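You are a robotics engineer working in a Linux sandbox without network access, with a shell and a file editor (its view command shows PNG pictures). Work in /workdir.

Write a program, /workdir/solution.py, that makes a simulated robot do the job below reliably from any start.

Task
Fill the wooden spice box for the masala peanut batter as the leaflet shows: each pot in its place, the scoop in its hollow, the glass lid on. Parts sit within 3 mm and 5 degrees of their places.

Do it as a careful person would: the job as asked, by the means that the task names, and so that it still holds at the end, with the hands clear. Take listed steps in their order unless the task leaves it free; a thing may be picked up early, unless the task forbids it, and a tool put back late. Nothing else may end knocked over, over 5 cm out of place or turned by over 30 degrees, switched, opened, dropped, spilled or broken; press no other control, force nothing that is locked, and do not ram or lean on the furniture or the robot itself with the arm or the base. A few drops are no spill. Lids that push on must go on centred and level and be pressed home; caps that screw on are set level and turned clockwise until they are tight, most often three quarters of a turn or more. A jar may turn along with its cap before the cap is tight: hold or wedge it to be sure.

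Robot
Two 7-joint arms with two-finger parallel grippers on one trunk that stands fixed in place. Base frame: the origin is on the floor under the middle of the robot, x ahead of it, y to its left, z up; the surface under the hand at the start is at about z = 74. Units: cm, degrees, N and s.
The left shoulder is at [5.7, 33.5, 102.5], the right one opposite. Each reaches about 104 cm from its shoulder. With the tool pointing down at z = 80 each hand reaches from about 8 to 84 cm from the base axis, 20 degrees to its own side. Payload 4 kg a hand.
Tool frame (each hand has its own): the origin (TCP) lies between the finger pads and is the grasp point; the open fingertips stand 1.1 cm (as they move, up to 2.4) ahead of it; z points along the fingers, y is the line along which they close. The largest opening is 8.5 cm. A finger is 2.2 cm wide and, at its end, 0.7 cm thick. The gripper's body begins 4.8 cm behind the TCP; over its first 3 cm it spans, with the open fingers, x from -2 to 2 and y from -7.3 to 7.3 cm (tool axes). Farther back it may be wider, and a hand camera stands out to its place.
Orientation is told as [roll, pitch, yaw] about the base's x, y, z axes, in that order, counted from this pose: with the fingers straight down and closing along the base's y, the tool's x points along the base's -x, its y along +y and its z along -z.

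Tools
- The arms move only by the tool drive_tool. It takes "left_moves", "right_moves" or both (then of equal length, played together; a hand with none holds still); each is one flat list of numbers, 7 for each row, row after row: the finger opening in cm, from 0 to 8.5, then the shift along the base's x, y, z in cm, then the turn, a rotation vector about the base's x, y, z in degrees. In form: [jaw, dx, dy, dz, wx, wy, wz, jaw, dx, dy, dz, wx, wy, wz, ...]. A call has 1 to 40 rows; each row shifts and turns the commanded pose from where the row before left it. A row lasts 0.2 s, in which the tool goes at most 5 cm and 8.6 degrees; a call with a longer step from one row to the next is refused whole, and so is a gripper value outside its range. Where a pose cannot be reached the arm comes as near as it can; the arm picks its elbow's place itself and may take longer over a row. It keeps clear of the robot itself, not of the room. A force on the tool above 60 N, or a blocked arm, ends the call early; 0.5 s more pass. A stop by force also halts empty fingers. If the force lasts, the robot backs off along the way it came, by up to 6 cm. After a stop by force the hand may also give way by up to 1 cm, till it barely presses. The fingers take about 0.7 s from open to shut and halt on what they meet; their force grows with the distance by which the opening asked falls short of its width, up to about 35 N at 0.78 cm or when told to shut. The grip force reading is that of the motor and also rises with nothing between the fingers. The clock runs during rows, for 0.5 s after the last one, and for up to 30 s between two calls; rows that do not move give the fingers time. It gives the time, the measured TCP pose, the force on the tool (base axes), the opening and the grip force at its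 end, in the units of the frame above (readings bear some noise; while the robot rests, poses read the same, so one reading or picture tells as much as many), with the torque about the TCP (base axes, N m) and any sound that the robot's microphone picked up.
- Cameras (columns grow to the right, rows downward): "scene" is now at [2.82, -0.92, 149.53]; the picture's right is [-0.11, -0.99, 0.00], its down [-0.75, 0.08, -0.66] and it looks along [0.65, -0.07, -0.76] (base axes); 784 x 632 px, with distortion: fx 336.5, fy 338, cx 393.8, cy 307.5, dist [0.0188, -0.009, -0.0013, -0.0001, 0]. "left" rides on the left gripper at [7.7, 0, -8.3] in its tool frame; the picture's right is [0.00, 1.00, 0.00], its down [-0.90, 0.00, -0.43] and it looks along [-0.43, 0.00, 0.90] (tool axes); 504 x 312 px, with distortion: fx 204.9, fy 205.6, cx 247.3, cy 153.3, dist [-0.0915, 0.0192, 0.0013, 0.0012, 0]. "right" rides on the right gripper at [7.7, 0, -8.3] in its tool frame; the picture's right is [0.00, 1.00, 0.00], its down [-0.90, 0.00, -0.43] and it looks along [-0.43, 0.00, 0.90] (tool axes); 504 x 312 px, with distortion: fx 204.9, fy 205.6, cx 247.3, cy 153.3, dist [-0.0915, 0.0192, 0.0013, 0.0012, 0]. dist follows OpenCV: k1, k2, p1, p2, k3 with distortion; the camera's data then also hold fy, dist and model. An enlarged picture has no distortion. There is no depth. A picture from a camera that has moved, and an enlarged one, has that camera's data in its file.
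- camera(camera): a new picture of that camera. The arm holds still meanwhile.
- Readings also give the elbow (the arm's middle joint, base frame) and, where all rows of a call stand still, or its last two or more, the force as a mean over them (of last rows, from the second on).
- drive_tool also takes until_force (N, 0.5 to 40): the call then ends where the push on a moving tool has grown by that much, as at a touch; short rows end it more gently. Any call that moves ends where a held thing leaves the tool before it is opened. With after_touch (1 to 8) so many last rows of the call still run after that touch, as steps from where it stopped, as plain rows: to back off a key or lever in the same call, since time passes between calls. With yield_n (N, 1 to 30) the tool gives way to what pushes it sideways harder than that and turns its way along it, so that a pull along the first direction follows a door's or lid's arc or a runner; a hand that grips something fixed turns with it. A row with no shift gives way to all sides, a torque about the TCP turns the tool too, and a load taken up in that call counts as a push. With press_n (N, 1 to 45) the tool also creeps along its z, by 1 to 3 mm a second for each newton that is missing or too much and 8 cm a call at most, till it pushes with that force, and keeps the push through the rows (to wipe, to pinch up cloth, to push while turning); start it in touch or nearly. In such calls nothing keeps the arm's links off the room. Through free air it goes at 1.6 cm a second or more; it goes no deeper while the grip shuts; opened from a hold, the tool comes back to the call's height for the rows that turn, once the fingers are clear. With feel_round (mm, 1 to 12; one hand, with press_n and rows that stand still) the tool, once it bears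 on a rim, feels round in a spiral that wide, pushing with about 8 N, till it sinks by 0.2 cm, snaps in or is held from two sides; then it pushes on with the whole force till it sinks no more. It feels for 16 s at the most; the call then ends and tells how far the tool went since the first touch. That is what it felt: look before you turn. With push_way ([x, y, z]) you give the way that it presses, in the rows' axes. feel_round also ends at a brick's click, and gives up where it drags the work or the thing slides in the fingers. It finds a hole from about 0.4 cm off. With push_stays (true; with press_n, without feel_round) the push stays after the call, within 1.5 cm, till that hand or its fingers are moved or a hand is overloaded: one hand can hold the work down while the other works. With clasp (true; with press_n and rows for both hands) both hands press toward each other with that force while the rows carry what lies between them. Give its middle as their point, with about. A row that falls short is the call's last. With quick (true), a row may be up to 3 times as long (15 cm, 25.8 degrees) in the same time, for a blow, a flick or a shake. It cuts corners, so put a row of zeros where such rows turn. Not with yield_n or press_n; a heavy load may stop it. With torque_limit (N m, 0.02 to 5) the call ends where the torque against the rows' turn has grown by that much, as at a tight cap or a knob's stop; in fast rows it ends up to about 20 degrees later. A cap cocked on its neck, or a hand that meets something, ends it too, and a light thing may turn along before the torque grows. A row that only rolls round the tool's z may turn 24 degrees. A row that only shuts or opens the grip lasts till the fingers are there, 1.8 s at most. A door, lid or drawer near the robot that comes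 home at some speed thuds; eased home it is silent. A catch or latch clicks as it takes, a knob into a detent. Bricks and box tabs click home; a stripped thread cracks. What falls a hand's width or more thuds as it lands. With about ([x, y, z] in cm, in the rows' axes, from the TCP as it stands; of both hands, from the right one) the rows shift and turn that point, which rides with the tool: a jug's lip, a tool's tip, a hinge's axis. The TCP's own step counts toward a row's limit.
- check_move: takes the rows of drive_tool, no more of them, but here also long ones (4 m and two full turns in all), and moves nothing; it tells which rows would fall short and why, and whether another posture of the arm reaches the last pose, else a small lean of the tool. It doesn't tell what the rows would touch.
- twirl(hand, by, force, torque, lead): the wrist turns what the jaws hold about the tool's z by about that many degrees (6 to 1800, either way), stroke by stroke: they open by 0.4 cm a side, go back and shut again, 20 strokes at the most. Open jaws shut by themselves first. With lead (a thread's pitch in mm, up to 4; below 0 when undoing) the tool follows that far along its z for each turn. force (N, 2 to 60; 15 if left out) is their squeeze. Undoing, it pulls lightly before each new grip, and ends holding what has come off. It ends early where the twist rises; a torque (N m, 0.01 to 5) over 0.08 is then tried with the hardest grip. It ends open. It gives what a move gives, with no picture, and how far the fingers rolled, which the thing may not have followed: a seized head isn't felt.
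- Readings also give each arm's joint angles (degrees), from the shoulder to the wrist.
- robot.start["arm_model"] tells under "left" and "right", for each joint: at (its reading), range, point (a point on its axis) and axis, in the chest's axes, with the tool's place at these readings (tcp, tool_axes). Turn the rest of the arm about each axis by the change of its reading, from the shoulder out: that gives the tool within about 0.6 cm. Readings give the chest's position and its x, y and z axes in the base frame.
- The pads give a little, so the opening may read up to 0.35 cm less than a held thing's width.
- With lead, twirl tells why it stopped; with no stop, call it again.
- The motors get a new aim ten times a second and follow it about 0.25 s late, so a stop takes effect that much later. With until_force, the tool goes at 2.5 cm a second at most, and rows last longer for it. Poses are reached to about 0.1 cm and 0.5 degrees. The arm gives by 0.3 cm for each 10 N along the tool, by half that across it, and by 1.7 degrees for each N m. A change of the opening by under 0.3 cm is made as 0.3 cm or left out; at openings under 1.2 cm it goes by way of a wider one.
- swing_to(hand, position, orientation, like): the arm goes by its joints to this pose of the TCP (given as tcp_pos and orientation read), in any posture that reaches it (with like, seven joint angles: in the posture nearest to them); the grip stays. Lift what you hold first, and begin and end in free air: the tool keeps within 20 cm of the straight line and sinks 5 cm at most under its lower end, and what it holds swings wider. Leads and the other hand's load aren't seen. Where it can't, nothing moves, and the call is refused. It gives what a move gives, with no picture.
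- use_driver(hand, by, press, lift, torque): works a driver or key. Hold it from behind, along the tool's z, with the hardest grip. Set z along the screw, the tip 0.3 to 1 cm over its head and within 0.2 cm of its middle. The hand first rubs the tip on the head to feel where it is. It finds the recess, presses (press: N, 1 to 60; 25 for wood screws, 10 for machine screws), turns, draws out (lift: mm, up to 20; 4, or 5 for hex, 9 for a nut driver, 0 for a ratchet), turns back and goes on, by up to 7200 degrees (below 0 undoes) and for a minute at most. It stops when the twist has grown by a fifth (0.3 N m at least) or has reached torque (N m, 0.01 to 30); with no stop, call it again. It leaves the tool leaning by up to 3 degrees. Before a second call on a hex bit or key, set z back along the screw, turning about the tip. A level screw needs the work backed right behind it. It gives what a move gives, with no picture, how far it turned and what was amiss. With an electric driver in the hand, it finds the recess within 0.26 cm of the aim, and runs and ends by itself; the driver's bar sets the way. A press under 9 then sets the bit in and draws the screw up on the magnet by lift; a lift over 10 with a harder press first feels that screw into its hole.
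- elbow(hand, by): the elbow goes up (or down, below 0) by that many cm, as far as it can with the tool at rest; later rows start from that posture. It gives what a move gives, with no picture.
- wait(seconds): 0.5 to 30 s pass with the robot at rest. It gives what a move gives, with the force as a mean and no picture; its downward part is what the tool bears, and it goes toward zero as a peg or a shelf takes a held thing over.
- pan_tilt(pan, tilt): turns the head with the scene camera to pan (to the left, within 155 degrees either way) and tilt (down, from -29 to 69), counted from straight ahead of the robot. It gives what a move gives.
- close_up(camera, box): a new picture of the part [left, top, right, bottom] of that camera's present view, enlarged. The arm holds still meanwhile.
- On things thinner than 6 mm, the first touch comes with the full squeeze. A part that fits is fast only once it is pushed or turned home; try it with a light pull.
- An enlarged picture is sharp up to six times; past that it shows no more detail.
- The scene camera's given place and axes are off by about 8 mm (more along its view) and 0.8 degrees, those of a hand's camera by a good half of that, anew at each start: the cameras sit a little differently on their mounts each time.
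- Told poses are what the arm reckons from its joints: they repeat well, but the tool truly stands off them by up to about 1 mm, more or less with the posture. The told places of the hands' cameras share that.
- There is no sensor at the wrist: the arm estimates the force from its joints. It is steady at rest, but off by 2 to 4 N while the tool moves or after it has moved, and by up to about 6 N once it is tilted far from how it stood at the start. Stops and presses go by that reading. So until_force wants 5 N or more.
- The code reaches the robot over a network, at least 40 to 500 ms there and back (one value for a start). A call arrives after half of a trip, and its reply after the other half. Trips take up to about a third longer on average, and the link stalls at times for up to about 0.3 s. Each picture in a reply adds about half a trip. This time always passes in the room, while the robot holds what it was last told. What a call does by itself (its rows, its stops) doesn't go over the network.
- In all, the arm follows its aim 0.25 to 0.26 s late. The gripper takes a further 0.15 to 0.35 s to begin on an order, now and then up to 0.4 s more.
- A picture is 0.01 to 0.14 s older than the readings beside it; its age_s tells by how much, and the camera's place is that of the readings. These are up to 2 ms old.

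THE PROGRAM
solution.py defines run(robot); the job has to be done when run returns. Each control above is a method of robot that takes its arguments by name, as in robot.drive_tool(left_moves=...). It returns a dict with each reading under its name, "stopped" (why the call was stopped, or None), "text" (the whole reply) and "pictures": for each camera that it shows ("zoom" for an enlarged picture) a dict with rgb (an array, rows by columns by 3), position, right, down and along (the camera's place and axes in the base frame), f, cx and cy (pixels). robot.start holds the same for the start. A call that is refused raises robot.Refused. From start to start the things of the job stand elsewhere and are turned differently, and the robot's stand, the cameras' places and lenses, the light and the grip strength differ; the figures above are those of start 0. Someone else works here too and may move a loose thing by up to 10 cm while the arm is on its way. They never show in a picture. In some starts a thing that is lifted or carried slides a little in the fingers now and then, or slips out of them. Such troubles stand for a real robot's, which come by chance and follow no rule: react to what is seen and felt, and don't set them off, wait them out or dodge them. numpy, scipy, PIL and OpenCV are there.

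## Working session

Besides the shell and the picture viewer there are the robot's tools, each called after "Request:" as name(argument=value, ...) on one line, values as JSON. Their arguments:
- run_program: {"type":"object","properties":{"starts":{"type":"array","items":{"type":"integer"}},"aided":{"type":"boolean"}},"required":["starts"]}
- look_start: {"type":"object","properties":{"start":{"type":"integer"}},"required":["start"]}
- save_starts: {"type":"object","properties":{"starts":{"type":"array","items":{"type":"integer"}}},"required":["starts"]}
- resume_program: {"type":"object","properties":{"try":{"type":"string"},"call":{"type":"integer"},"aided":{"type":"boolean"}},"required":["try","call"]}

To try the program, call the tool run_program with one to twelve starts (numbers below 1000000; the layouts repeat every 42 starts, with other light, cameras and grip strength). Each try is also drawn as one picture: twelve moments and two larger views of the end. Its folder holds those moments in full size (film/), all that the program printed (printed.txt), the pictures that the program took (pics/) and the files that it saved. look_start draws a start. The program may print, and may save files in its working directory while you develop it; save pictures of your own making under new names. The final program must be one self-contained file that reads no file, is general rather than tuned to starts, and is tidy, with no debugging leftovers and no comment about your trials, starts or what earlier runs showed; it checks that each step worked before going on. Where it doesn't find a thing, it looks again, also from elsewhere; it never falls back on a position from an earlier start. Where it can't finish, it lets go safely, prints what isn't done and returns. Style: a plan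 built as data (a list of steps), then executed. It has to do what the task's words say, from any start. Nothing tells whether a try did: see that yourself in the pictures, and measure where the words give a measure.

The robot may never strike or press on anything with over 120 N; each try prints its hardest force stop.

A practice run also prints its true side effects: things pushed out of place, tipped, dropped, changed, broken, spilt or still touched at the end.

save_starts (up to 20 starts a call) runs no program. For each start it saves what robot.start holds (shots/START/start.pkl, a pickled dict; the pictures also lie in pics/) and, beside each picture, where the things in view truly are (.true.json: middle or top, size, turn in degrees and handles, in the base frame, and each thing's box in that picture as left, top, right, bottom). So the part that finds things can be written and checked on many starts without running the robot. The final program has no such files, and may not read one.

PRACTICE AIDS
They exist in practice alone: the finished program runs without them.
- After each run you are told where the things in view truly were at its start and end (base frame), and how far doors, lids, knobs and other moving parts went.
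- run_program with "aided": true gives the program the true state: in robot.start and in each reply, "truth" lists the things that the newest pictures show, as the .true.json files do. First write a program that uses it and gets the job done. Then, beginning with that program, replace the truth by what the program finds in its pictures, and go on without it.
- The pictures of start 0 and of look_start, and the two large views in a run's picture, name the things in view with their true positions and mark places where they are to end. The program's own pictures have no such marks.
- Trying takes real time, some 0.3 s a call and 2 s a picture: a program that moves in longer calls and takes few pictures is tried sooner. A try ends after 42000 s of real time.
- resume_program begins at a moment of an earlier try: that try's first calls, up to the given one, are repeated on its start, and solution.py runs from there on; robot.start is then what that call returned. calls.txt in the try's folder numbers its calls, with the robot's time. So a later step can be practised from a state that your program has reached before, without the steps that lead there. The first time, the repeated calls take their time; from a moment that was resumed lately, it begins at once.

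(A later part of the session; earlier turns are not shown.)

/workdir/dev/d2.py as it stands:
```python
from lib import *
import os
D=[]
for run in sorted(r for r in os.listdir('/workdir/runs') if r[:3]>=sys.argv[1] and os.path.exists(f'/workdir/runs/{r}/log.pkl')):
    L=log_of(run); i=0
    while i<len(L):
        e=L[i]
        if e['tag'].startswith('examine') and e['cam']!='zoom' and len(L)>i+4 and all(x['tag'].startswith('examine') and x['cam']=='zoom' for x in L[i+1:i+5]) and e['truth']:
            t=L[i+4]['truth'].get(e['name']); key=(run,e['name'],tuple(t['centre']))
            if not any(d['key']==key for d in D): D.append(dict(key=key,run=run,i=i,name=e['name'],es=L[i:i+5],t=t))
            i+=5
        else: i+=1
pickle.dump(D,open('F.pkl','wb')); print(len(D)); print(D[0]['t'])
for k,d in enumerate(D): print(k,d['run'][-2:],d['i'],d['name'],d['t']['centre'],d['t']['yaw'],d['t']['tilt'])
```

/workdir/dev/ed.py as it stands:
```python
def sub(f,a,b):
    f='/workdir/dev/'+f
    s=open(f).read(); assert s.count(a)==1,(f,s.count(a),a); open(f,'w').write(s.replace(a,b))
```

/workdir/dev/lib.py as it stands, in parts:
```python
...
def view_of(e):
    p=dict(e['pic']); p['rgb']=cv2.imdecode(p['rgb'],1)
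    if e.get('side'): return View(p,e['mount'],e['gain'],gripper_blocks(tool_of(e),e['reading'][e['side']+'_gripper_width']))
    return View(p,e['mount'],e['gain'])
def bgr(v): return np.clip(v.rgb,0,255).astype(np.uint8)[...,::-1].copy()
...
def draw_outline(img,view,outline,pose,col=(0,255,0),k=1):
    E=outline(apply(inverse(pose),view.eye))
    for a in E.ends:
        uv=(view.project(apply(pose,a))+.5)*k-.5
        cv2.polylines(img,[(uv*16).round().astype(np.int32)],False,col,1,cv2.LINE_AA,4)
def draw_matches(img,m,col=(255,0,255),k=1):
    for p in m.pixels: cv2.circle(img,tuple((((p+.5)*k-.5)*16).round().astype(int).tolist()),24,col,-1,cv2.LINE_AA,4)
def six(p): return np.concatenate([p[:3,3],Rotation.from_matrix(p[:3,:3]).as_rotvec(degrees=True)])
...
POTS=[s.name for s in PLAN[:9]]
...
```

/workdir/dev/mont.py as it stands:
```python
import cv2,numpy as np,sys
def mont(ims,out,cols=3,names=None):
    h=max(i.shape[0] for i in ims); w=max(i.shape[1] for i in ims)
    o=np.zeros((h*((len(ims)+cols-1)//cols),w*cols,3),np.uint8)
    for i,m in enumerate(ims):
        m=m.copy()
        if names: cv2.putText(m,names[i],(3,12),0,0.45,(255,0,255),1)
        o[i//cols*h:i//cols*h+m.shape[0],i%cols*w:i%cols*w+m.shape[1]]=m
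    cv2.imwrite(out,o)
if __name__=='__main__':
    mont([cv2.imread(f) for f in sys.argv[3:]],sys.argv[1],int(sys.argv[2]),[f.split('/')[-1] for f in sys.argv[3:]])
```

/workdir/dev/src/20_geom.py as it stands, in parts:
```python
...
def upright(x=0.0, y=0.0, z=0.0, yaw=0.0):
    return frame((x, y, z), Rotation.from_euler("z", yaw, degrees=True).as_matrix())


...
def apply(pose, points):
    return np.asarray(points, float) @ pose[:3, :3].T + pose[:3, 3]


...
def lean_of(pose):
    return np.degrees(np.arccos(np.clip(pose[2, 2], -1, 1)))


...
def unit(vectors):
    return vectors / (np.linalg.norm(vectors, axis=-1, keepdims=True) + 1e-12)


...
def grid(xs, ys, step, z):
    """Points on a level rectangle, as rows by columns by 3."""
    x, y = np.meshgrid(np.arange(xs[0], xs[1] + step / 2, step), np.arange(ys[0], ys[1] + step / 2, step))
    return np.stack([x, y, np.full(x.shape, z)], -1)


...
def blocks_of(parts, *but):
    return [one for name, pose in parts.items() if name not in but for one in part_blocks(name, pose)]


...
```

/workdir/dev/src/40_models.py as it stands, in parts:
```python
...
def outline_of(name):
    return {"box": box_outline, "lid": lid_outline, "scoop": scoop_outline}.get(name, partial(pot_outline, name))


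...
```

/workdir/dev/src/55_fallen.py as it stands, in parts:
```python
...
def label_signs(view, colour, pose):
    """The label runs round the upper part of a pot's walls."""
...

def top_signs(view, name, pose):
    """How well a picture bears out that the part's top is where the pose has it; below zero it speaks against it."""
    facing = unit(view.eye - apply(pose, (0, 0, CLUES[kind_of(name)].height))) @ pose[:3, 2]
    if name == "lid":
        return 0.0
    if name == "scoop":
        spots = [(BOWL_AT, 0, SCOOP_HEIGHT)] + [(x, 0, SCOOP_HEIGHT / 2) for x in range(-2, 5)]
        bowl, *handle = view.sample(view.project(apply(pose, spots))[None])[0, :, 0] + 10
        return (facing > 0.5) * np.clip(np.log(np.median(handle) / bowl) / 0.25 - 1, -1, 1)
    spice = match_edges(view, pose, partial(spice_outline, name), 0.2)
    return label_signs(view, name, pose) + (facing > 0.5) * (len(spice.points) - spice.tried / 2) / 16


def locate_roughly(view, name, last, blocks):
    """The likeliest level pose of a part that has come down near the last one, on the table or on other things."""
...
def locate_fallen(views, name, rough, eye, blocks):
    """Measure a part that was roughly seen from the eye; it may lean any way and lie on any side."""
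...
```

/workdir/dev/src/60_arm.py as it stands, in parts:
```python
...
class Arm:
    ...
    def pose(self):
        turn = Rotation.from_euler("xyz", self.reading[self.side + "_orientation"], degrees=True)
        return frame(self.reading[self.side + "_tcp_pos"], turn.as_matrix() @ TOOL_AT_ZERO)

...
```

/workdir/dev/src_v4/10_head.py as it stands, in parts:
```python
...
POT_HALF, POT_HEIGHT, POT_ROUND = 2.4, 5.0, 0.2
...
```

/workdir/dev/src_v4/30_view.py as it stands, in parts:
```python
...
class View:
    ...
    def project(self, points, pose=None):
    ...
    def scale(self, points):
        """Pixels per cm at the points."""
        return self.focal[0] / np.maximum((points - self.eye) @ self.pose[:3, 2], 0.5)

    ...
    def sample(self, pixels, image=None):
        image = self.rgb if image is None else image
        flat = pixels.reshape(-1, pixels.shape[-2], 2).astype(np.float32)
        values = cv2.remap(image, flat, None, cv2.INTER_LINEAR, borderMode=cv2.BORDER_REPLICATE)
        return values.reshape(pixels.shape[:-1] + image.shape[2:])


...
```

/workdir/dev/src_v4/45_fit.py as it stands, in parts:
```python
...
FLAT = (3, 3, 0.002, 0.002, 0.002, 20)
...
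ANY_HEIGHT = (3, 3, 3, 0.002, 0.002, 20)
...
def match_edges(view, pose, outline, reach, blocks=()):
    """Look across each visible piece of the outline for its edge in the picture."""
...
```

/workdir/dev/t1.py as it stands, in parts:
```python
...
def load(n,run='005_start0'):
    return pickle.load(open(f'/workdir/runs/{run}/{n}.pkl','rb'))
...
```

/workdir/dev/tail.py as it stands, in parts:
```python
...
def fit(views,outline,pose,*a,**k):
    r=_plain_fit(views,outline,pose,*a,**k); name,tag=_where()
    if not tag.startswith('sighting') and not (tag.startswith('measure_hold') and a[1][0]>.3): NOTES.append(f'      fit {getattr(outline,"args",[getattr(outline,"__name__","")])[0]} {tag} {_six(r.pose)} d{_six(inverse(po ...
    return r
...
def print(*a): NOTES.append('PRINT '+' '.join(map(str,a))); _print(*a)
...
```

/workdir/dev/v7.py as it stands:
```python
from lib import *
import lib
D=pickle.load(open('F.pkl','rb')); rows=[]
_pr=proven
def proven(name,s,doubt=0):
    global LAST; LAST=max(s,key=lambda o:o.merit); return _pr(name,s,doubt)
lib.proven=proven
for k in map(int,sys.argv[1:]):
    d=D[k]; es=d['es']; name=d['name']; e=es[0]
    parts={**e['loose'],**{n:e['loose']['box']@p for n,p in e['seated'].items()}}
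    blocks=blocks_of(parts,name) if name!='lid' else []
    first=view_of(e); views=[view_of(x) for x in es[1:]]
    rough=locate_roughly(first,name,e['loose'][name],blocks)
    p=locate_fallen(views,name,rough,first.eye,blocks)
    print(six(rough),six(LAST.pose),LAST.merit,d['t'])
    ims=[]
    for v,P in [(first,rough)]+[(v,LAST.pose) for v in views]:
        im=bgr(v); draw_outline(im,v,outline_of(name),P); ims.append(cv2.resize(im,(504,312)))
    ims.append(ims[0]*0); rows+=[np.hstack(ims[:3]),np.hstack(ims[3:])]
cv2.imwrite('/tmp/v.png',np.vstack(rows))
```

```bash
cd /workdir/dev; python d2.py 016 > F.txt; head -1 F.txt; cat > e2.py <<'E'
from lib import *
import lib,time
D=pickle.load(open('F.pkl','rb'))
_s=sighting; SEEN=[]
def sighting(*a,**k):
    r=_s(*a,**k); SEEN.append((k.get('freedom'),r)); return r
lib.sighting=sighting
for k,d in enumerate(D):
    es=d['es']; name=d['name']; e=es[0]
    if name not in e['loose'] or d['t']['tilt']>0 or name not in POTS or d['run']=='019_start56' or k%2!=int(sys.argv[1]): continue
    parts={**e['loose'],**{n:e['loose']['box']@p for n,p in e['seated'].items()}}
    blocks=blocks_of(parts,name)
    first=view_of(e); views=[view_of(x) for x in es[1:]]
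    rough=locate_roughly(first,name,e['loose'][name],blocks); SEEN.clear()
    if rough is None: continue
    p=locate_fallen(views,name,rough,first.eye,blocks)
    lv=max((r for f,r in SEEN if f is ANY_HEIGHT),key=lambda r:r.merit); fin=[r for f,r in SEEN[-6:]]
    err=lambda P: apply(P,(0,0,2.5))-d['t']['centre']
    print(k,d['run'],e['side'],name,d['t']['centre'],'level %.2f'%lv.merit,err(lv.pose),'| lean',p is not None and round(lean_of(p)),p is not None and err(p),np.array([r.merit for r in fin]),np.array([sum(top_signs(v,name,r.pose) for v in views) for r in fin]).round(1))
E
python e2.py 0 > o0 & python e2.py 1 > o1; wait; cat o0 o1 | sort -n
```

```text
127
1 016_start49 right red [60.0, 19.4, 77.3] level 1.54 [-0.08 -0.1   0.03] | lean 2 [-0.1  -0.07  0.05] [1.53 1.31 1.31 1.38 1.42 1.48] [ 4.3 -0.3 -0.3  0.1 -0.1  0. ]
5 016_start49 left green [67.0, 12.1, 77.3] level 1.32 [ 0.03 -0.2   0.05] | lean 1 [ 0.08 -0.2  -0.01] [1.35 1.32 1.32 1.27 1.32 1.35] [ 3.3  0.7  0.7  0.8  0.8 -0.1]
7 016_start49 left blue [66.6, 11.0, 77.3] level 1.24 [ 0.11 -0.25  0.06] | lean 3 [ 0.06 -0.12  0.01] [1.25 1.25 1.19 1.17 1.19 1.25] [ 3.2  0.6  0.2  0.   0.  -0.1]
8 016_start49 right yellow [68.3, -31.0, 81.4] level 1.68 [-0.02 -0.03  0.06] | lean 1 [-0.02 -0.04  0.06] [1.64 1.47 1.47 1.52 1.5  1.64] [ 2.4 -0.8 -0.4 -0.5 -0.5 -0.3]
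10 016_start49 left black [58.6, -27.0, 77.3] level 1.30 [ 0.04 -0.24 -0.03] | lean 1 [ 0.04 -0.24 -0.03] [1.23 1.15 1.15 1.17 1.2  1.22] [ 6.2  0.3  0.2  0.4  0.4 -0.1]
13 016_start49 left purple [58.4, -27.2, 77.3] level 1.26 [ 0.03 -0.16 -0.1 ] | lean 7 [ 0.14 -0.35 -0.07] [1.59 1.52 1.51 1.43 1.37 1.59] [2.6 0.  0.1 0.  0.1 0. ]
14 016_start49 right purple [59.5, 11.7, 77.3] level 1.65 [-0.05 -0.07  0.04] | lean 6 [0.03 0.07 0.06] [1.45 1.5  1.51 1.53 1.52 1.45] [1.5 0.4 0.  0.3 0.  0. ]
23 016_start51 right green [76.8, -24.6, 79.7] level 1.71 [-0.03  0.07  0.15] | lean 0 [-0.04  0.07  0.15] [1.68 1.56 1.56 1.67 1.66 1.68] [ 4.7  0.4  0.9  0.7  1.  -0.1]
25 016_start51 right yellow [69.6, -25.4, 79.7] level 1.68 [-0.02  0.04  0.12] | lean 1 [-0.03  0.03  0.14] [1.7  1.47 1.49 1.52 1.47 1.69] [ 1.6 -0.6 -0.5 -0.6 -0.6 -0.1]
27 016_start51 left pink [67.1, -13.0, 79.7] level 1.92 [-0.03  0.01  0.  ] | lean 0 [-0.04  0.01  0.01] [1.91 1.66 1.7  1.67 1.64 1.91] [ 2.5 -0.5 -0.3 -0.4 -0.3 -0.2]
29 016_start51 left orange [72.9, 9.0, 77.3] level 1.51 [-0.02  0.01 -0.03] | lean 2 [ 0.02 -0.05 -0.06] [1.62 1.48 1.48 1.39 1.43 1.62] [ 2.9  0.  -0.1  0.1 -0.1 -0.1]
32 016_start53 left red [80.7, 1.7, 77.3] level 1.30 [ 0.17 -0.18 -0.11] | lean 2 [ 0.21 -0.23 -0.13] [1.28 1.32 1.32 1.25 1.24 1.35] [ 1.2  0.2 -0.6 -0.5 -0.6  0. ]
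34 016_start53 left white [65.2, 10.7, 77.3] level 1.40 [ 0.28 -0.2   0.03] | lean 1 [ 0.22 -0.15  0.05] [1.4  1.33 1.33 1.4  1.38 1.4 ] [ 2.9 -0.9 -0.7 -0.7 -0.8 -0.1]
35 016_start53 right green [72.9, -24.5, 79.7] level 1.84 [ 0.03 -0.1   0.1 ] | lean 1 [ 0.03 -0.08  0.1 ] [1.85 1.53 1.53 1.6  1.56 1.85] [ 3.4  0.7  0.7  0.6  1.  -0. ]
37 016_start53 left blue [72.5, 2.4, 77.3] level 1.21 [ 0.19 -0.13 -0.  ] | lean 5 [ 0.3  -0.21 -0.  ] [1.37 1.4  1.4  1.16 1.19 1.37] [1.4 0.  0.  0.3 0.2 0. ]
39 016_start53 left yellow [65.1, 10.3, 77.3] level 1.46 [ 0.05 -0.14  0.07] | lean 2 [ 0.08 -0.22  0.  ] [1.46 1.35 1.35 1.4  1.41 1.46] [ 2.4 -0.5 -0.4 -0.5 -0.5 -0.1]
40 016_start53 left black [60.6, 10.0, 77.3] level 1.27 [ 0.27 -0.18 -0.1 ] | lean 1 [ 0.26 -0.15 -0.09] [1.21 1.19 1.19 1.2  1.19 1.21] [ 4.3  0.3 -0.  -0.4 -0.   0. ]
48 016_start56 left white [57.5, 0.4, 77.3] level 1.35 [-0.04  0.09  0.02] | lean 2 [-0.04  0.12  0.08] [1.43 1.24 1.24 1.29 1.3  1.43] [ 2.6 -0.6 -0.4 -0.9 -0.7  0. ]
50 016_start56 left blue [76.9, 2.3, 77.3] level 1.51 [-0.02  0.16  0.05] | lean 2 [0.03 0.21 0.04] [1.61 1.54 1.54 1.31 1.31 1.61] [3.6 0.  0.  0.  0.1 0. ]
52 016_start56 left black [72.9, 30.5, 76.5] level 1.43 [ 0.    0.17 -0.03] | lean 4 [-0.09  0.23 -0.01] [1.28 1.17 1.17 1.22 1.22 1.32] [3.5 0.3 0.4 0.8 0.8 0. ]
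54 016_start56 right black [57.4, 0.5, 77.3] level 1.47 [-0.03  0.1   0.07] | lean 2 [-0.02  0.14  0.07] [1.49 1.44 1.44 1.19 1.18 1.49] [ 3.3  0.1 -0.2  0.2  0.3  0. ]
57 016_start56 left orange [70.5, -0.6, 77.3] level 1.59 [-0.06  0.14  0.01] | lean 2 [-0.03  0.11 -0.02] [1.76 1.59 1.59 1.52 1.55 1.76] [ 2.8  0.3  0.2  0.   0.  -0.1]
60 019_start49 left red [72.7, 9.7, 77.3] level 1.36 [ 0.04 -0.1  -0.08] | lean 2 [ 0.09 -0.14 -0.09] [1.3  1.14 1.14 1.24 1.23 1.3 ] [ 3.  -0.1 -0.3 -0.3 -0.4  0. ]
62 019_start49 left white [67.0, 12.3, 77.3] level 1.76 [-0.01 -0.13  0.01] | lean 0 [-0.02 -0.13  0.01] [1.75 1.58 1.58 1.49 1.47 1.75] [ 3.  -0.6 -0.6 -0.6 -0.6 -0.1]
64 019_start49 left green [66.9, 12.1, 77.3] level 1.57 [ 0.03 -0.12 -0.  ] | lean 2 [ 0.07 -0.16 -0.02] [1.6  1.33 1.33 1.28 1.26 1.6 ] [ 4.5  0.7  0.8  0.9  0.8 -0.1]
70 019_start49 right yellow [68.1, -31.0, 81.4] level 1.88 [ 0.02 -0.1   0.05] | lean 1 [ 0.03 -0.09  0.05] [1.82 1.57 1.57 1.68 1.67 1.82] [ 2.4 -0.3 -0.9 -0.4 -0.5 -0.3]
72 019_start49 left pink [67.6, -5.5, 79.7] level 1.98 [ 0.07 -0.04 -0.  ] | lean 1 [ 0.07 -0.02  0.03] [1.96 1.74 1.74 1.75 1.72 1.96] [ 3.2  0.1 -0.1 -0.2 -0.2 -0.1]
73 019_start49 left purple [80.1, 8.7, 77.3] level 1.55 [-0.  -0.1  0. ] | lean 1 [-0.03 -0.09  0.  ] [1.46 1.38 1.38 1.34 1.31 1.46] [4.8 0.  0.1 0.4 0.2 0. ]
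75 019_start49 left orange [58.6, -27.1, 77.3] level 1.52 [-0.04 -0.06  0.  ] | lean 1 [-0.01 -0.05 -0.02] [1.52 1.39 1.39 1.36 1.34 1.52] [ 5.4  0.3 -0.   0.1  0.1 -0.2]
90 019_start57 left red [74.4, 5.1, 77.3] level 1.48 [ 0.01  0.03 -0.04] | lean 1 [ 0.02  0.   -0.05] [1.48 1.31 1.32 1.14 1.04 1.48] [ 4.4  0.  -0.1  0.  -0.2  0. ]
92 019_start57 left white [58.5, -32.5, 77.3] level 1.50 [-0.03  0.03 -0.01] | lean 5 [ 0.08 -0.05  0.05] [1.38 1.49 1.49 1.26 1.25 1.41] [ 3.5 -0.9 -1.  -0.8 -1.   0. ]
95 019_start57 left yellow [71.0, -17.0, 79.7] level 1.70 [-0.01 -0.04  0.01] | lean 2 [ 0.01 -0.07 -0.  ] [1.73 1.62 1.62 1.6  1.57 1.73] [ 1.8 -0.4 -0.4 -0.4 -0.4 -0. ]
97 019_start57 left black [68.9, 6.9, 77.3] level 1.21 [ 0.06  0.08 -0.01] | lean 0 [ 0.05  0.07 -0.01] [1.21 1.08 1.08 1.   1.08 1.21] [2.  0.2 0.3 0.3 0.3 0. ]
98 019_start57 left pink [61.1, -11.8, 79.7] level 1.98 [ 0.01 -0.01  0.03] | lean 0 [ 0.01 -0.01  0.03] [1.98 1.77 1.77 1.64 1.66 1.98] [ 2.8 -0.3 -0.5 -0.5 -0.4 -0.2]
104 019_start63 left red [54.9, -16.5, 76.5] level 1.04 [-0.13 -0.12 -0.02] | lean 7 [ 0.05 -0.18 -0.1 ] [1.18 1.06 1.06 0.94 0.94 1.18] [ 1.4 -0.3 -0.4 -0.4 -0.1  0. ]
105 019_start63 left white [77.9, 30.6, 76.5] level 1.31 [ 0.13 -0.12 -0.02] | lean 1 [ 0.17 -0.16  0.02] [1.33 1.26 1.26 1.15 1.15 1.33] [ 2.6 -0.4 -0.4 -0.4 -0.3 -0.1]
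107 019_start63 left white [53.9, -14.3, 76.5] level 1.05 [-0.04 -0.19  0.2 ] | lean 2 [-0.11 -0.21  0.27] [1.02 1.09 1.08 1.08 1.05 1.02] [ 1.3 -0.9 -1.  -1.  -0.8  0. ]
109 019_start63 left green [56.6, -26.0, 76.5] level 1.54 [-0.13 -0.15  0.1 ] | lean 4 [-0.15 -0.04  0.15] [1.43 1.49 1.49 1.45 1.43 1.43] [ 3.9  0.9  0.7  1.   0.8 -0.1]
110 019_start63 right green [78.7, -23.9, 79.7] level 1.88 [0.06 0.07 0.07] | lean 2 [0.12 0.04 0.08] [1.89 1.54 1.54 1.46 1.5  1.89] [ 5.9  0.5  0.6  0.3  0.2 -0.2]
112 019_start63 left blue [55.2, -16.5, 76.5] level 1.45 [-0.17 -0.13 -0.15] | lean 3 [-0.25 -0.06 -0.05] [1.45 1.49 1.49 1.32 1.37 1.45] [ 2.2  0.3  0.4  0.   0.  -0. ]
114 019_start63 left yellow [53.9, -14.5, 76.5] level 1.14 [ 0.01 -0.26 -0.01] | lean 173 [ 0.12 -0.34 -0.01] [1.15 1.11 1.02 1.08 1.1  1.14] [-1.4 -0.7 -0.2 -0.8 -0.6  0. ]
115 019_start63 left yellow [54.0, -14.6, 76.5] level 1.23 [ 0.   -0.27 -0.03] | lean 176 [-0.   -0.37 -0.04] [1.26 1.13 1.13 1.   0.99 1.26] [-0.9 -0.4 -0.7 -0.6 -0.8  0. ]
118 019_start63 right black [72.8, -15.7, 79.7] level 1.22 [0.05 0.07 0.09] | lean 4 [ 0.13 -0.03  0.17] [1.2  1.08 1.08 1.16 1.15 1.2 ] [ 6.1 -0.5 -0.1  0.8  0.8 -0.1]
120 019_start63 left pink [66.0, 3.4, 77.3] level 1.27 [-0.25 -0.11  0.02] | lean 2 [-0.12 -0.15 -0.06] [1.21 1.31 1.31 1.19 1.27 1.28] [ 1.3 -0.3 -0.4 -0.1 -0.4 -0.1]
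121 019_start63 left purple [68.5, -16.6, 77.1] level 1.55 [-0.08 -0.18 -0.2 ] | lean 9 [-0.01 -0.49 -0.04] [1.57 1.42 1.42 1.55 1.54 1.56] [1.7 0.  0.2 0.2 0.1 0. ]
122 019_start63 left purple [54.2, -14.7, 76.5] level 1.33 [ 0.02 -0.1  -0.04] | lean 4 [-0.01 -0.1  -0.09] [1.43 1.46 1.46 1.32 1.33 1.39] [ 2.1  0.3  0.1  0.4  0.4 -0.1]
124 019_start63 left orange [54.7, -14.5, 76.5] level 0.97 [-0.16 -0.02 -0.17] | lean 7 [ 0.02 -0.04 -0.22] [1.03 0.85 0.86 0.95 1.04 1.02] [ 1.   0.2  0.   0.  -0.1  0. ]
```

```bash
cd /workdir/dev; cat > v8.py <<'E'
from lib import *
D=pickle.load(open('F.pkl','rb')); rows=[]
for k in map(int,sys.argv[1:]):
    d=D[k]; row=[]; t=d['t']; name=d['name']; views=[view_of(e) for e in d['es'][1:]]
    P=upright(*t['centre'][:2],t['foot_top_z'][0],t['yaw'])
    f=fit(views,outline_of(name),P,FLAT,(.4,.25,.12))
    g=fit(views,outline_of(name),P,FLAT,(.4,.25,.12),mount_freedom=(.3,)*6)
    print(k,name,'%.2f %.2f'%(f.support,g.support),six(g.mount),'single',[(round(float(x.support),2),(x.pose-P)[:2,3]) for x in (fit([v],outline_of(name),P,FLAT,(.4,.25,.12)) for v in views)])
    for v in views:
        c=v.project(np.array(t['centre'])); s=v.scale(np.array(t['centre']))*4.5
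        im=cv2.resize(bgr(v),None,fx=2,fy=2); draw_outline(im,v,outline_of(name),f.pose,k=2)
        draw_matches(im,match_edges(v,f.pose,outline_of(name),.25),k=2)
        M=np.array([[2*s/180,0,2*(c[0]-s)],[0,2*s/180,2*(c[1]-s)]]); row.append(cv2.warpAffine(im,M,(360,360),flags=cv2.WARP_INVERSE_MAP|cv2.INTER_CUBIC))
    rows.append(np.hstack(row))
cv2.imwrite('/tmp/v.png',np.vstack(rows))
E
python v8.py 114 124 37
```

```text
114 yellow 0.50 0.61 [ 0.2   0.09 -0.21 -0.08  0.59 -0.45] single [(1.0, array([-0.06, -0.11])), (0.65, array([0.02, 0.2 ])), (1.0, array([-0.18, -0.24])), (0.59, array([ 0.03, -0.3 ]))]
124 orange 0.40 0.70 [ 0.23 -0.06 -0.3   0.08  0.28 -0.51] single [(1.0, array([-0.14, -0.05])), (0.61, array([-0.04,  0.24])), (1.0, array([-0.25,  0.04])), (0.56, array([-0.07, -0.25]))]
37 blue 0.44 0.76 [ 0.31 -0.04  0.02 -0.18 -0.15 -0.49] single [(1.0, array([ 0.2 , -0.11])), (0.67, array([ 0.08, -0.12])), (0.71, array([ 0.2, -0.2])), (0.71, array([ 0.31, -0.21]))]
```

View /tmp/v.png

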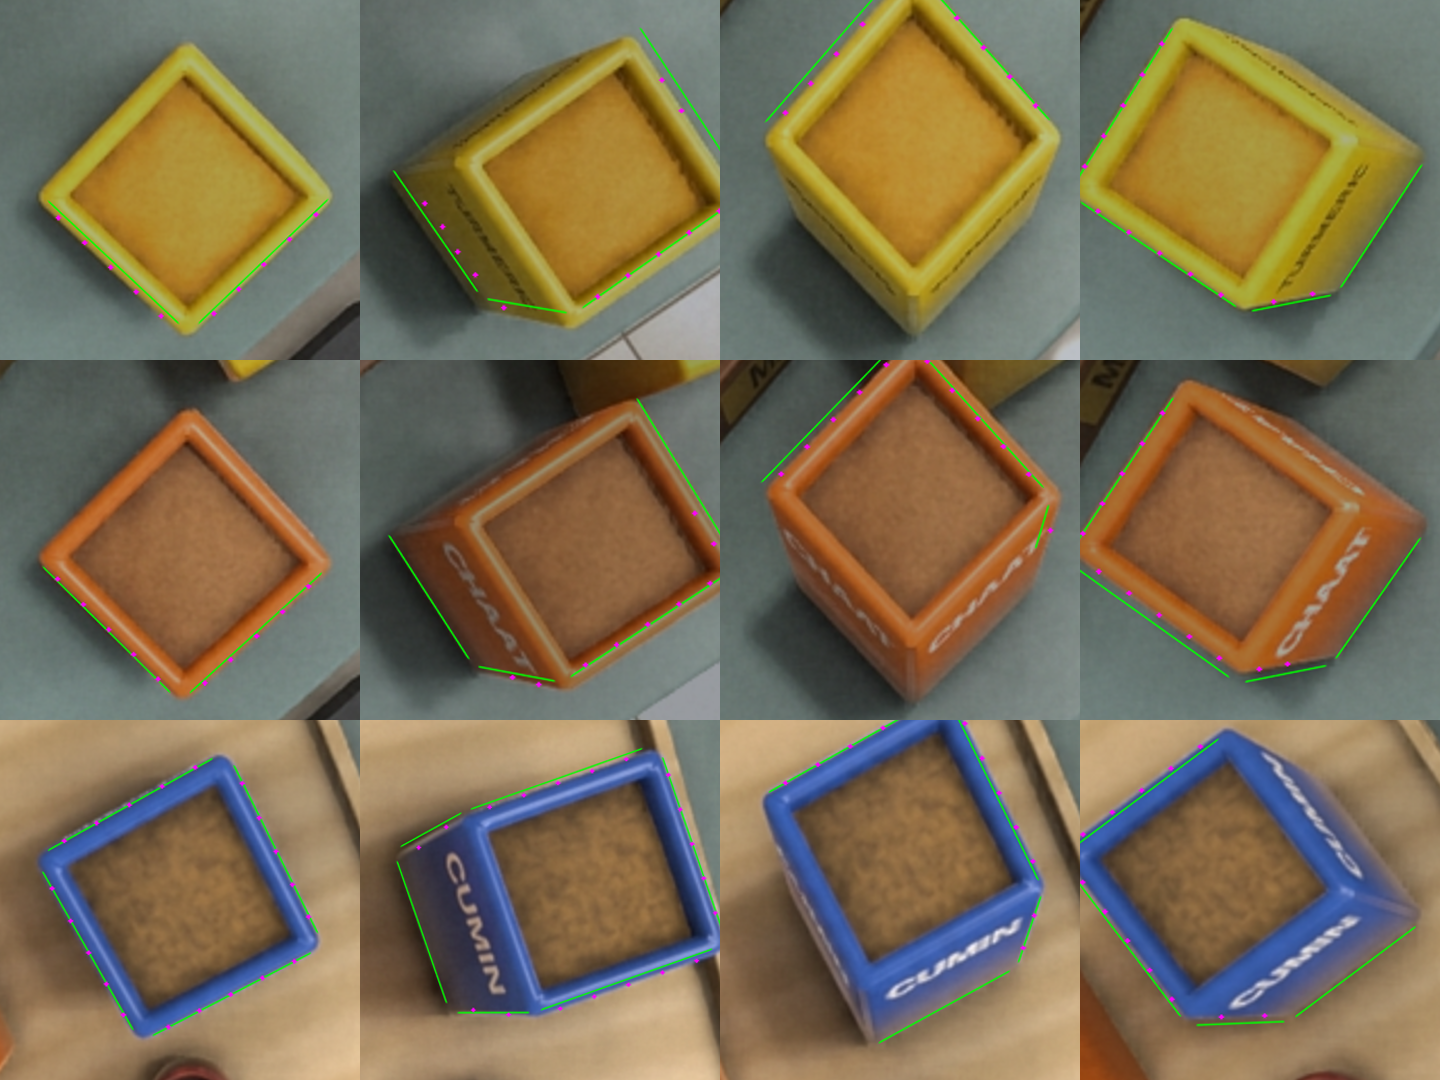

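```bash
cd /workdir/dev; cat > e3.py <<'E'
from lib import *
import lib,time
D=pickle.load(open('F.pkl','rb'))
_s=sighting; SEEN=[]
def sighting(*a,**k):
    r=_s(*a,**k); SEEN.append((k.get('freedom'),r)); return r
lib.sighting=sighting
R={}
for k,d in enumerate(D):
    es=d['es']; name=d['name']; e=es[0]
    if name not in e['loose'] or name not in POTS or d['run']=='019_start56' or k%2!=int(sys.argv[1]) or d['t']['centre'][2]<70: continue
    parts={**e['loose'],**{n:e['loose']['box']@p for n,p in e['seated'].items()}}
    blocks=blocks_of(parts,name)
    first=view_of(e); views=[view_of(x) for x in es[1:]]
    rough=locate_roughly(first,name,e['loose'][name],blocks); SEEN.clear()
    if rough is None: continue
    p=locate_fallen(views,name,rough,first.eye,blocks)
    R[k]=[(r.pose,r.merit) for f,r in SEEN[-6:]]
pickle.dump(R,open(f'R{sys.argv[1]}.pkl','wb'))
E
python e3.py 0 & python e3.py 1; wait
cat > e4.py <<'E'
from lib import *
D=pickle.load(open('F.pkl','rb')); R={**pickle.load(open('R0.pkl','rb')),**pickle.load(open('R1.pkl','rb'))}
def opening(view,name,pose):
    facing=unit(view.eye-apply(pose,(0,0,POT_HEIGHT)))@pose[:3,2]
    if facing<.5: return 0.
    steps=[]
    for side in (0,90,180,270):
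        band=apply(pose@upright(yaw=side),grid((1.2,2.1),(-1.3,1.3),.05,POT_HEIGHT-.3))
        light=np.log(view.sample(view.project(band)).mean(0)+20)
        steps.append(np.linalg.norm(light[4:]-light[:-4],axis=1).max())
    return np.sort(steps)[1]
for k in sorted(R):
    d=D[k]; name=d['name']; views=[view_of(x) for x in d['es'][1:]]; tilt=d['t']['tilt']
    leans=np.array([lean_of(p) for p,m in R[k]])
    O=np.array([[opening(v,name,p) for v in views] for p,m in R[k]])
    old=np.array([m+.2*sum(top_signs(v,name,p) for v in views) for p,m in R[k]]); b=old.argmax()
    rest=np.delete(O,b,0)
    print(k,name,tilt,round(leans[b]),'' if abs(leans[b]-tilt)<12 else 'WRONG','margin %.2f'%(old[b]-np.sort(old)[-2]),'own',O[b],'others max',rest.max(0), 'label %.1f'%sum(label_signs(v,name,R[k][b][0]) for v in views))
E
python e4.py
```

```text
0 red 148 149  margin 0.31 own [0. 0. 0. 0.] others max [0.02 0.06 0.02 0.02] label 0.0
1 red 0 2  margin 0.91 own [0.53 0.5  0.38 0.58] others max [0. 0. 0. 0.] label 2.7
2 white 44 44  margin 3.24 own [0.25 0.   0.   0.  ] others max [0.   0.03 0.06 0.1 ] label 14.2
3 green 64 65  margin 2.54 own [0.   0.   0.   0.48] others max [0.03 0.04 0.04 0.  ] label 11.8
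4 green 90 91  margin 3.05 own [0. 0. 0. 0.] others max [0.08 0.05 0.08 0.24] label 13.7
5 green 0 1  margin 0.54 own [0.42 0.73 0.44 0.43] others max [0. 0. 0. 0.] label 1.3
6 blue 90 91  margin 2.22 own [0. 0. 0. 0.] others max [0.28 0.13 0.14 0.34] label 13.0
7 blue 0 3  margin 0.51 own [0.82 0.96 0.87 0.92] others max [0. 0. 0. 0.] label 1.3
8 yellow 0 1  margin 0.54 own [0.61 0.66 0.3  0.53] others max [0. 0. 0. 0.] label 1.9
9 black 90 91  margin 2.87 own [0. 0. 0. 0.] others max [0.15 0.15 0.38 0.38] label 14.5
10 black 0 1  margin 1.18 own [0.52 0.86 0.37 0.52] others max [0. 0. 0. 0.] label 4.2
12 purple 90 91  margin 2.69 own [0. 0. 0. 0.] others max [0.12 0.11 0.12 0.25] label 15.3
13 purple 0 7  margin 0.51 own [0.59 0.68 0.58 0.59] others max [0. 0. 0. 0.] label 1.2
14 purple 0 6  margin 0.17 own [0.66 0.62 0.58 0.57] others max [0. 0. 0. 0.] label 0.0
15 orange 59 58  margin 1.96 own [0.   0.   0.61 0.53] others max [0.31 0.22 0.   0.  ] label 8.6
21 red 3 5  margin 1.05 own [0.44 0.87 0.49 0.36] others max [0. 0. 0. 0.] label 4.0
22 white 10 10  margin 0.72 own [0.52 0.58 0.41 0.32] others max [0. 0. 0. 0.] label 1.6
23 green 0 0  margin 0.78 own [0.59 0.41 0.44 0.49] others max [0. 0. 0. 0.] label 2.7
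24 blue 26 26  margin 1.46 own [0.84 0.96 0.91 0.88] others max [0.   0.31 0.   0.  ] label 5.3
25 yellow 0 1  margin 0.35 own [0.7  0.74 0.72 0.63] others max [0. 0. 0. 0.] label 1.3
26 black 42 41  margin 1.52 own [0.55 0.86 0.86 0.43] others max [0.48 0.44 0.   0.  ] label 5.8
27 pink 0 0  margin 0.53 own [0.6  0.49 0.46 0.37] others max [0. 0. 0. 0.] label 0.5
29 orange 0 2  margin 0.60 own [0.6  0.68 0.58 0.49] others max [0. 0. 0. 0.] label 1.0
32 red 0 2  margin 0.18 own [0.5  0.75 0.72 0.26] others max [0. 0. 0. 0.] label 0.0
33 white 103 102  margin 3.27 own [0. 0. 0. 0.] others max [0.06 0.06 0.07 0.02] label 15.0
34 white 0 1  margin 0.60 own [0.38 0.5  0.53 0.43] others max [0. 0. 0. 0.] label 1.4
35 green 0 1  margin 0.68 own [0.62 0.82 0.42 0.43] others max [0. 0. 0. 0.] label 1.5
36 blue 65 65  margin 2.51 own [0.   0.78 0.   0.  ] others max [0.07 0.23 0.33 0.24] label 11.9
37 blue 0 5  margin 0.26 own [0.89 0.95 0.92 0.87] others max [0. 0. 0. 0.] label 0.0
38 yellow 90 90  margin 1.52 own [0. 0. 0. 0.] others max [0.07 0.04 0.02 0.05] label 6.9
39 yellow 0 2  margin 0.49 own [0.71 0.94 0.7  0.44] others max [0. 0. 0. 0.] label 0.8
40 black 0 1  margin 0.82 own [0.48 1.   0.5  0.46] others max [0. 0. 0. 0.] label 2.3
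41 pink 22 20  margin 0.52 own [0.44 0.41 0.68 0.47] others max [0. 0. 0. 0.] label 1.0
42 purple 50 50  margin 2.59 own [0. 0. 0. 0.] others max [0.   0.19 0.14 0.02] label 14.5
43 orange 21 22  margin 1.09 own [0.64 0.77 0.66 0.63] others max [0. 0. 0. 0.] label 4.1
46 red 106 105  margin 1.69 own [0. 0. 0. 0.] others max [0.02 0.13 0.05 0.03] label 7.2
47 white 180 180  margin 0.59 own [0. 0. 0. 0.] others max [0.01 0.   0.01 0.01] label 0.7
48 white 0 2  margin 0.53 own [0.45 0.48 0.45 0.31] others max [0. 0. 0. 0.] label 0.9
49 green 55 55  margin 2.86 own [0.   0.69 0.   0.  ] others max [0.36 0.   0.2  0.14] label 13.1
50 blue 0 2  margin 0.71 own [0.89 0.97 0.93 0.86] others max [0. 0. 0. 0.] label 1.6
51 yellow 47 48  margin 1.17 own [0.54 0.   0.35 0.66] others max [0.1  0.09 0.16 0.  ] label 5.2
52 black 0 4  margin 0.59 own [0.6  0.63 0.25 0.34] others max [0. 0. 0. 0.] label 1.6
53 black 90 91  margin 1.82 own [0. 0. 0. 0.] others max [0.35 0.27 0.54 0.7 ] label 11.5
54 black 0 2  margin 0.65 own [0.69 0.76 0.47 0.45] others max [0. 0. 0. 0.] label 1.3
55 pink 25 26  margin 0.51 own [0.55 0.7  0.38 0.32] others max [0.   0.   0.   0.04] label 1.4
56 purple 7 6  margin 0.71 own [0.64 0.74 0.58 0.54] others max [0. 0. 0. 0.] label 1.5
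57 orange 0 2  margin 0.58 own [0.55 0.79 0.61 0.56] others max [0. 0. 0. 0.] label 1.1
60 red 0 2  margin 0.59 own [0.51 0.9  0.67 0.39] others max [0. 0. 0. 0.] label 1.2
61 white 180 179  margin 0.76 own [0. 0. 0. 0.] others max [0.01 0.01 0.01 0.01] label 1.8
62 white 0 0  margin 0.61 own [0.46 0.52 0.53 0.49] others max [0. 0. 0. 0.] label 1.4
63 green 90 91  margin 2.14 own [0. 0. 0. 0.] others max [0.21 0.08 0.01 0.2 ] label 9.5
64 green 0 2  margin 0.92 own [0.6  0.83 0.54 0.42] others max [0. 0. 0. 0.] label 2.5
65 blue 180 179  margin 0.40 own [0. 0. 0. 0.] others max [0.02 0.04 0.01 0.01] label 0.0
66 blue 180 179  margin 0.26 own [0. 0. 0. 0.] others max [0.02 0.04 0.01 0.02] label 0.0
67 blue 180 179  margin 0.19 own [0. 0. 0. 0.] others max [0.01 0.04 0.01 0.01] label 0.0
68 blue 180 179  margin 0.21 own [0. 0. 0. 0.] others max [0.02 0.04 0.01 0.01] label 0.0
70 yellow 0 1  margin 0.53 own [0.72 0.64 0.34 0.49] others max [0. 0. 0. 0.] label 2.1
71 black 27 26  margin 1.23 own [0.3  0.67 0.44 0.41] others max [0.   0.   0.   0.35] label 5.2
72 pink 0 1  margin 0.67 own [0.62 0.53 0.47 0.41] others max [0. 0. 0. 0.] label 1.3
73 purple 0 1  margin 0.96 own [0.69 0.7  0.65 0.63] others max [0. 0. 0. 0.] label 2.8
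74 orange 118 119  margin 1.88 own [0. 0. 0. 0.] others max [0.06 0.09 0.04 0.07] label 7.9
75 orange 0 1  margin 1.13 own [0.64 0.65 0.62 0.57] others max [0. 0. 0. 0.] label 3.4
90 red 0 1  margin 0.87 own [0.52 0.89 0.84 0.27] others max [0. 0. 0. 0.] label 2.5
91 white 90 90  margin 3.02 own [0. 0. 0. 0.] others max [0.03 0.02 0.01 0.01] label 13.9
92 white 0 5  margin 0.66 own [0.41 0.34 0.43 0.27] others max [0. 0. 0. 0.] label 1.8
93 green 25 24  margin 1.55 own [0.48 0.49 0.37 0.  ] others max [0.   0.   0.07 0.03] label 6.6
94 blue 26 25  margin 1.74 own [0.82 0.89 0.81 0.78] others max [0.   0.   0.2  0.25] label 7.8
95 yellow 0 2  margin 0.37 own [0.74 0.97 0.82 0.43] others max [0. 0. 0. 0.] label 0.9
96 black 90 91  margin 2.49 own [0. 0. 0. 0.] others max [0.09 0.29 0.27 0.15] label 13.0
97 black 0 0  margin 0.40 own [0.53 1.04 0.67 0.39] others max [0. 0. 0. 0.] label 0.0
98 pink 0 0  margin 0.60 own [0.5  0.52 0.45 0.34] others max [0. 0. 0. 0.] label 0.8
99 purple 39 37  margin 1.41 own [0.56 0.71 0.59 0.61] others max [0.25 0.17 0.   0.  ] label 5.6
100 orange 21 19  margin 1.50 own [0.59 0.57 0.48 0.62] others max [0.   0.31 0.   0.  ] label 5.6
104 red 0 7  margin 0.29 own [0.69 0.77 0.8  0.26] others max [0. 0. 0. 0.] label 0.0
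105 white 0 1  margin 0.53 own [0.4  0.46 0.46 0.38] others max [0. 0. 0. 0.] label 1.5
106 white 90 89  margin 2.84 own [0. 0. 0. 0.] others max [0.02 0.07 0.01 0.09] label 13.5
107 white 0 2  margin 0.26 own [0.29 0.25 0.36 0.28] others max [0. 0. 0. 0.] label 0.0
108 white 48 45  margin 1.94 own [0.25 0.   0.09 0.37] others max [0.03 0.09 0.08 0.  ] label 9.2
109 green 0 4  margin 0.54 own [0.51 0.77 0.45 0.38] others max [0. 0. 0. 0.] label 2.2
110 green 0 2  margin 1.22 own [0.57 0.52 0.39 0.41] others max [0. 0. 0. 0.] label 4.1
111 blue 90 89  margin 2.13 own [0. 0. 0. 0.] others max [0.12 0.06 0.15 0.28] label 13.1
112 blue 0 3  margin 0.31 own [0.86 0.85 0.88 0.85] others max [0. 0. 0. 0.] label 1.4
113 yellow 90 91  margin 2.15 own [0. 0. 0. 0.] others max [0.07 0.06 0.03 0.04] label 9.5
114 yellow 0 173 WRONG margin 0.15 own [0. 0. 0. 0.] others max [0.61 0.99 0.83 0.44] label 0.0
115 yellow 0 176 WRONG margin 0.18 own [0. 0. 0. 0.] others max [0.72 0.79 0.87 0.44] label 0.0
116 yellow 180 176  margin 0.14 own [0. 0. 0. 0.] others max [0.03 0.04 0.04 0.03] label 0.0
118 black 0 4  margin 1.10 own [0.6  1.37 0.39 0.56] others max [0.   0.   0.   0.74] label 4.3
119 pink 53 57  margin 1.09 own [0.   0.73 0.   0.  ] others max [0.02 0.   0.01 0.02] label 5.6
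120 pink 0 2  margin 0.20 own [0.45 0.56 0.48 0.28] others max [0. 0. 0. 0.] label 0.4
121 purple 0 9  margin 0.32 own [0.58 0.64 0.6  0.59] others max [0. 0. 0. 0.] label 0.9
122 purple 0 4  margin 0.34 own [0.62 0.75 0.67 0.65] others max [0. 0. 0. 0.] label 0.7
123 orange 90 91  margin 0.10 own [0. 0. 0. 0.] others max [0.08 0.07 0.12 0.25] label 0.0
124 orange 0 7  margin 0.21 own [0.49 0.62 0.62 0.48] others max [0. 0. 0. 0.] label 0.0
```

```bash
cd /workdir/dev; python - <<'E'
from ed import sub
sub('src/55_fallen.py','''def top_signs(view, name, pose):''','''def opening_signs(view, pose):
    """A shadow runs round the spice in a pot's opening; a plain bottom shows none."""
    steps = []
    for side in (0, 90, 180, 270):
        band = apply(pose @ upright(yaw=side), grid((1.2, 2.1), (-1.3, 1.3), 0.05, POT_HEIGHT - 0.3))
        light = np.log(view.sample(view.project(band)).mean(0) + 20)
        steps.append(np.linalg.norm(light[4:] - light[:-4], axis=1).max())
    return np.clip((sorted(steps)[1] - 0.17) / 0.15, -0.7, 0.7)


def top_signs(view, name, pose):''')
sub('src/55_fallen.py','''    spice = match_edges(view, pose, partial(spice_outline, name), 0.2)
    return label_signs(view, name, pose) + (facing > 0.5) * (len(spice.points) - spice.tried / 2) / 16
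''','''    return label_signs(view, name, pose) + (facing > 0.5) * opening_signs(view, pose)
''')
E
python e4.py | cut -d' ' -f1-8 | sort -k6 -n | awk '$6<0.6 || /WRONG/'; python v7.py 123
```

```text
123 orange 90 91  margin 0.10 own
116 yellow 180 176  margin 0.14 own
67 blue 180 179  margin 0.19 own
68 blue 180 179  margin 0.21 own
66 blue 180 179  margin 0.26 own
0 red 148 149  margin 0.31 own
65 blue 180 179  margin 0.42 own
14 purple 0 6  margin 0.43 own
32 red 0 2  margin 0.46 own
107 white 0 2  margin 0.52 own
37 blue 0 5  margin 0.53 own
104 red 0 7  margin 0.55 own
97 black 0 0  margin 0.56 own
114 yellow 0 7  margin 0.57 own
124 orange 0 7  margin 0.57 own
120 pink 0 2  margin 0.58 own
[ 66.82 -24.44  77.    -0.     0.    -4.05] [ 66.97 -21.81  79.7   91.12  -3.01  -2.44] 1.5188939571380615 {'name': 'orange chaat pot', 'centre': [66.8, -24.4, 79.6], 'size': [4.8, 4.8, 5.0], 'yaw': -3.0, 'tilt': 90, 'foot_top_z': [77.2, 82.0]}
```

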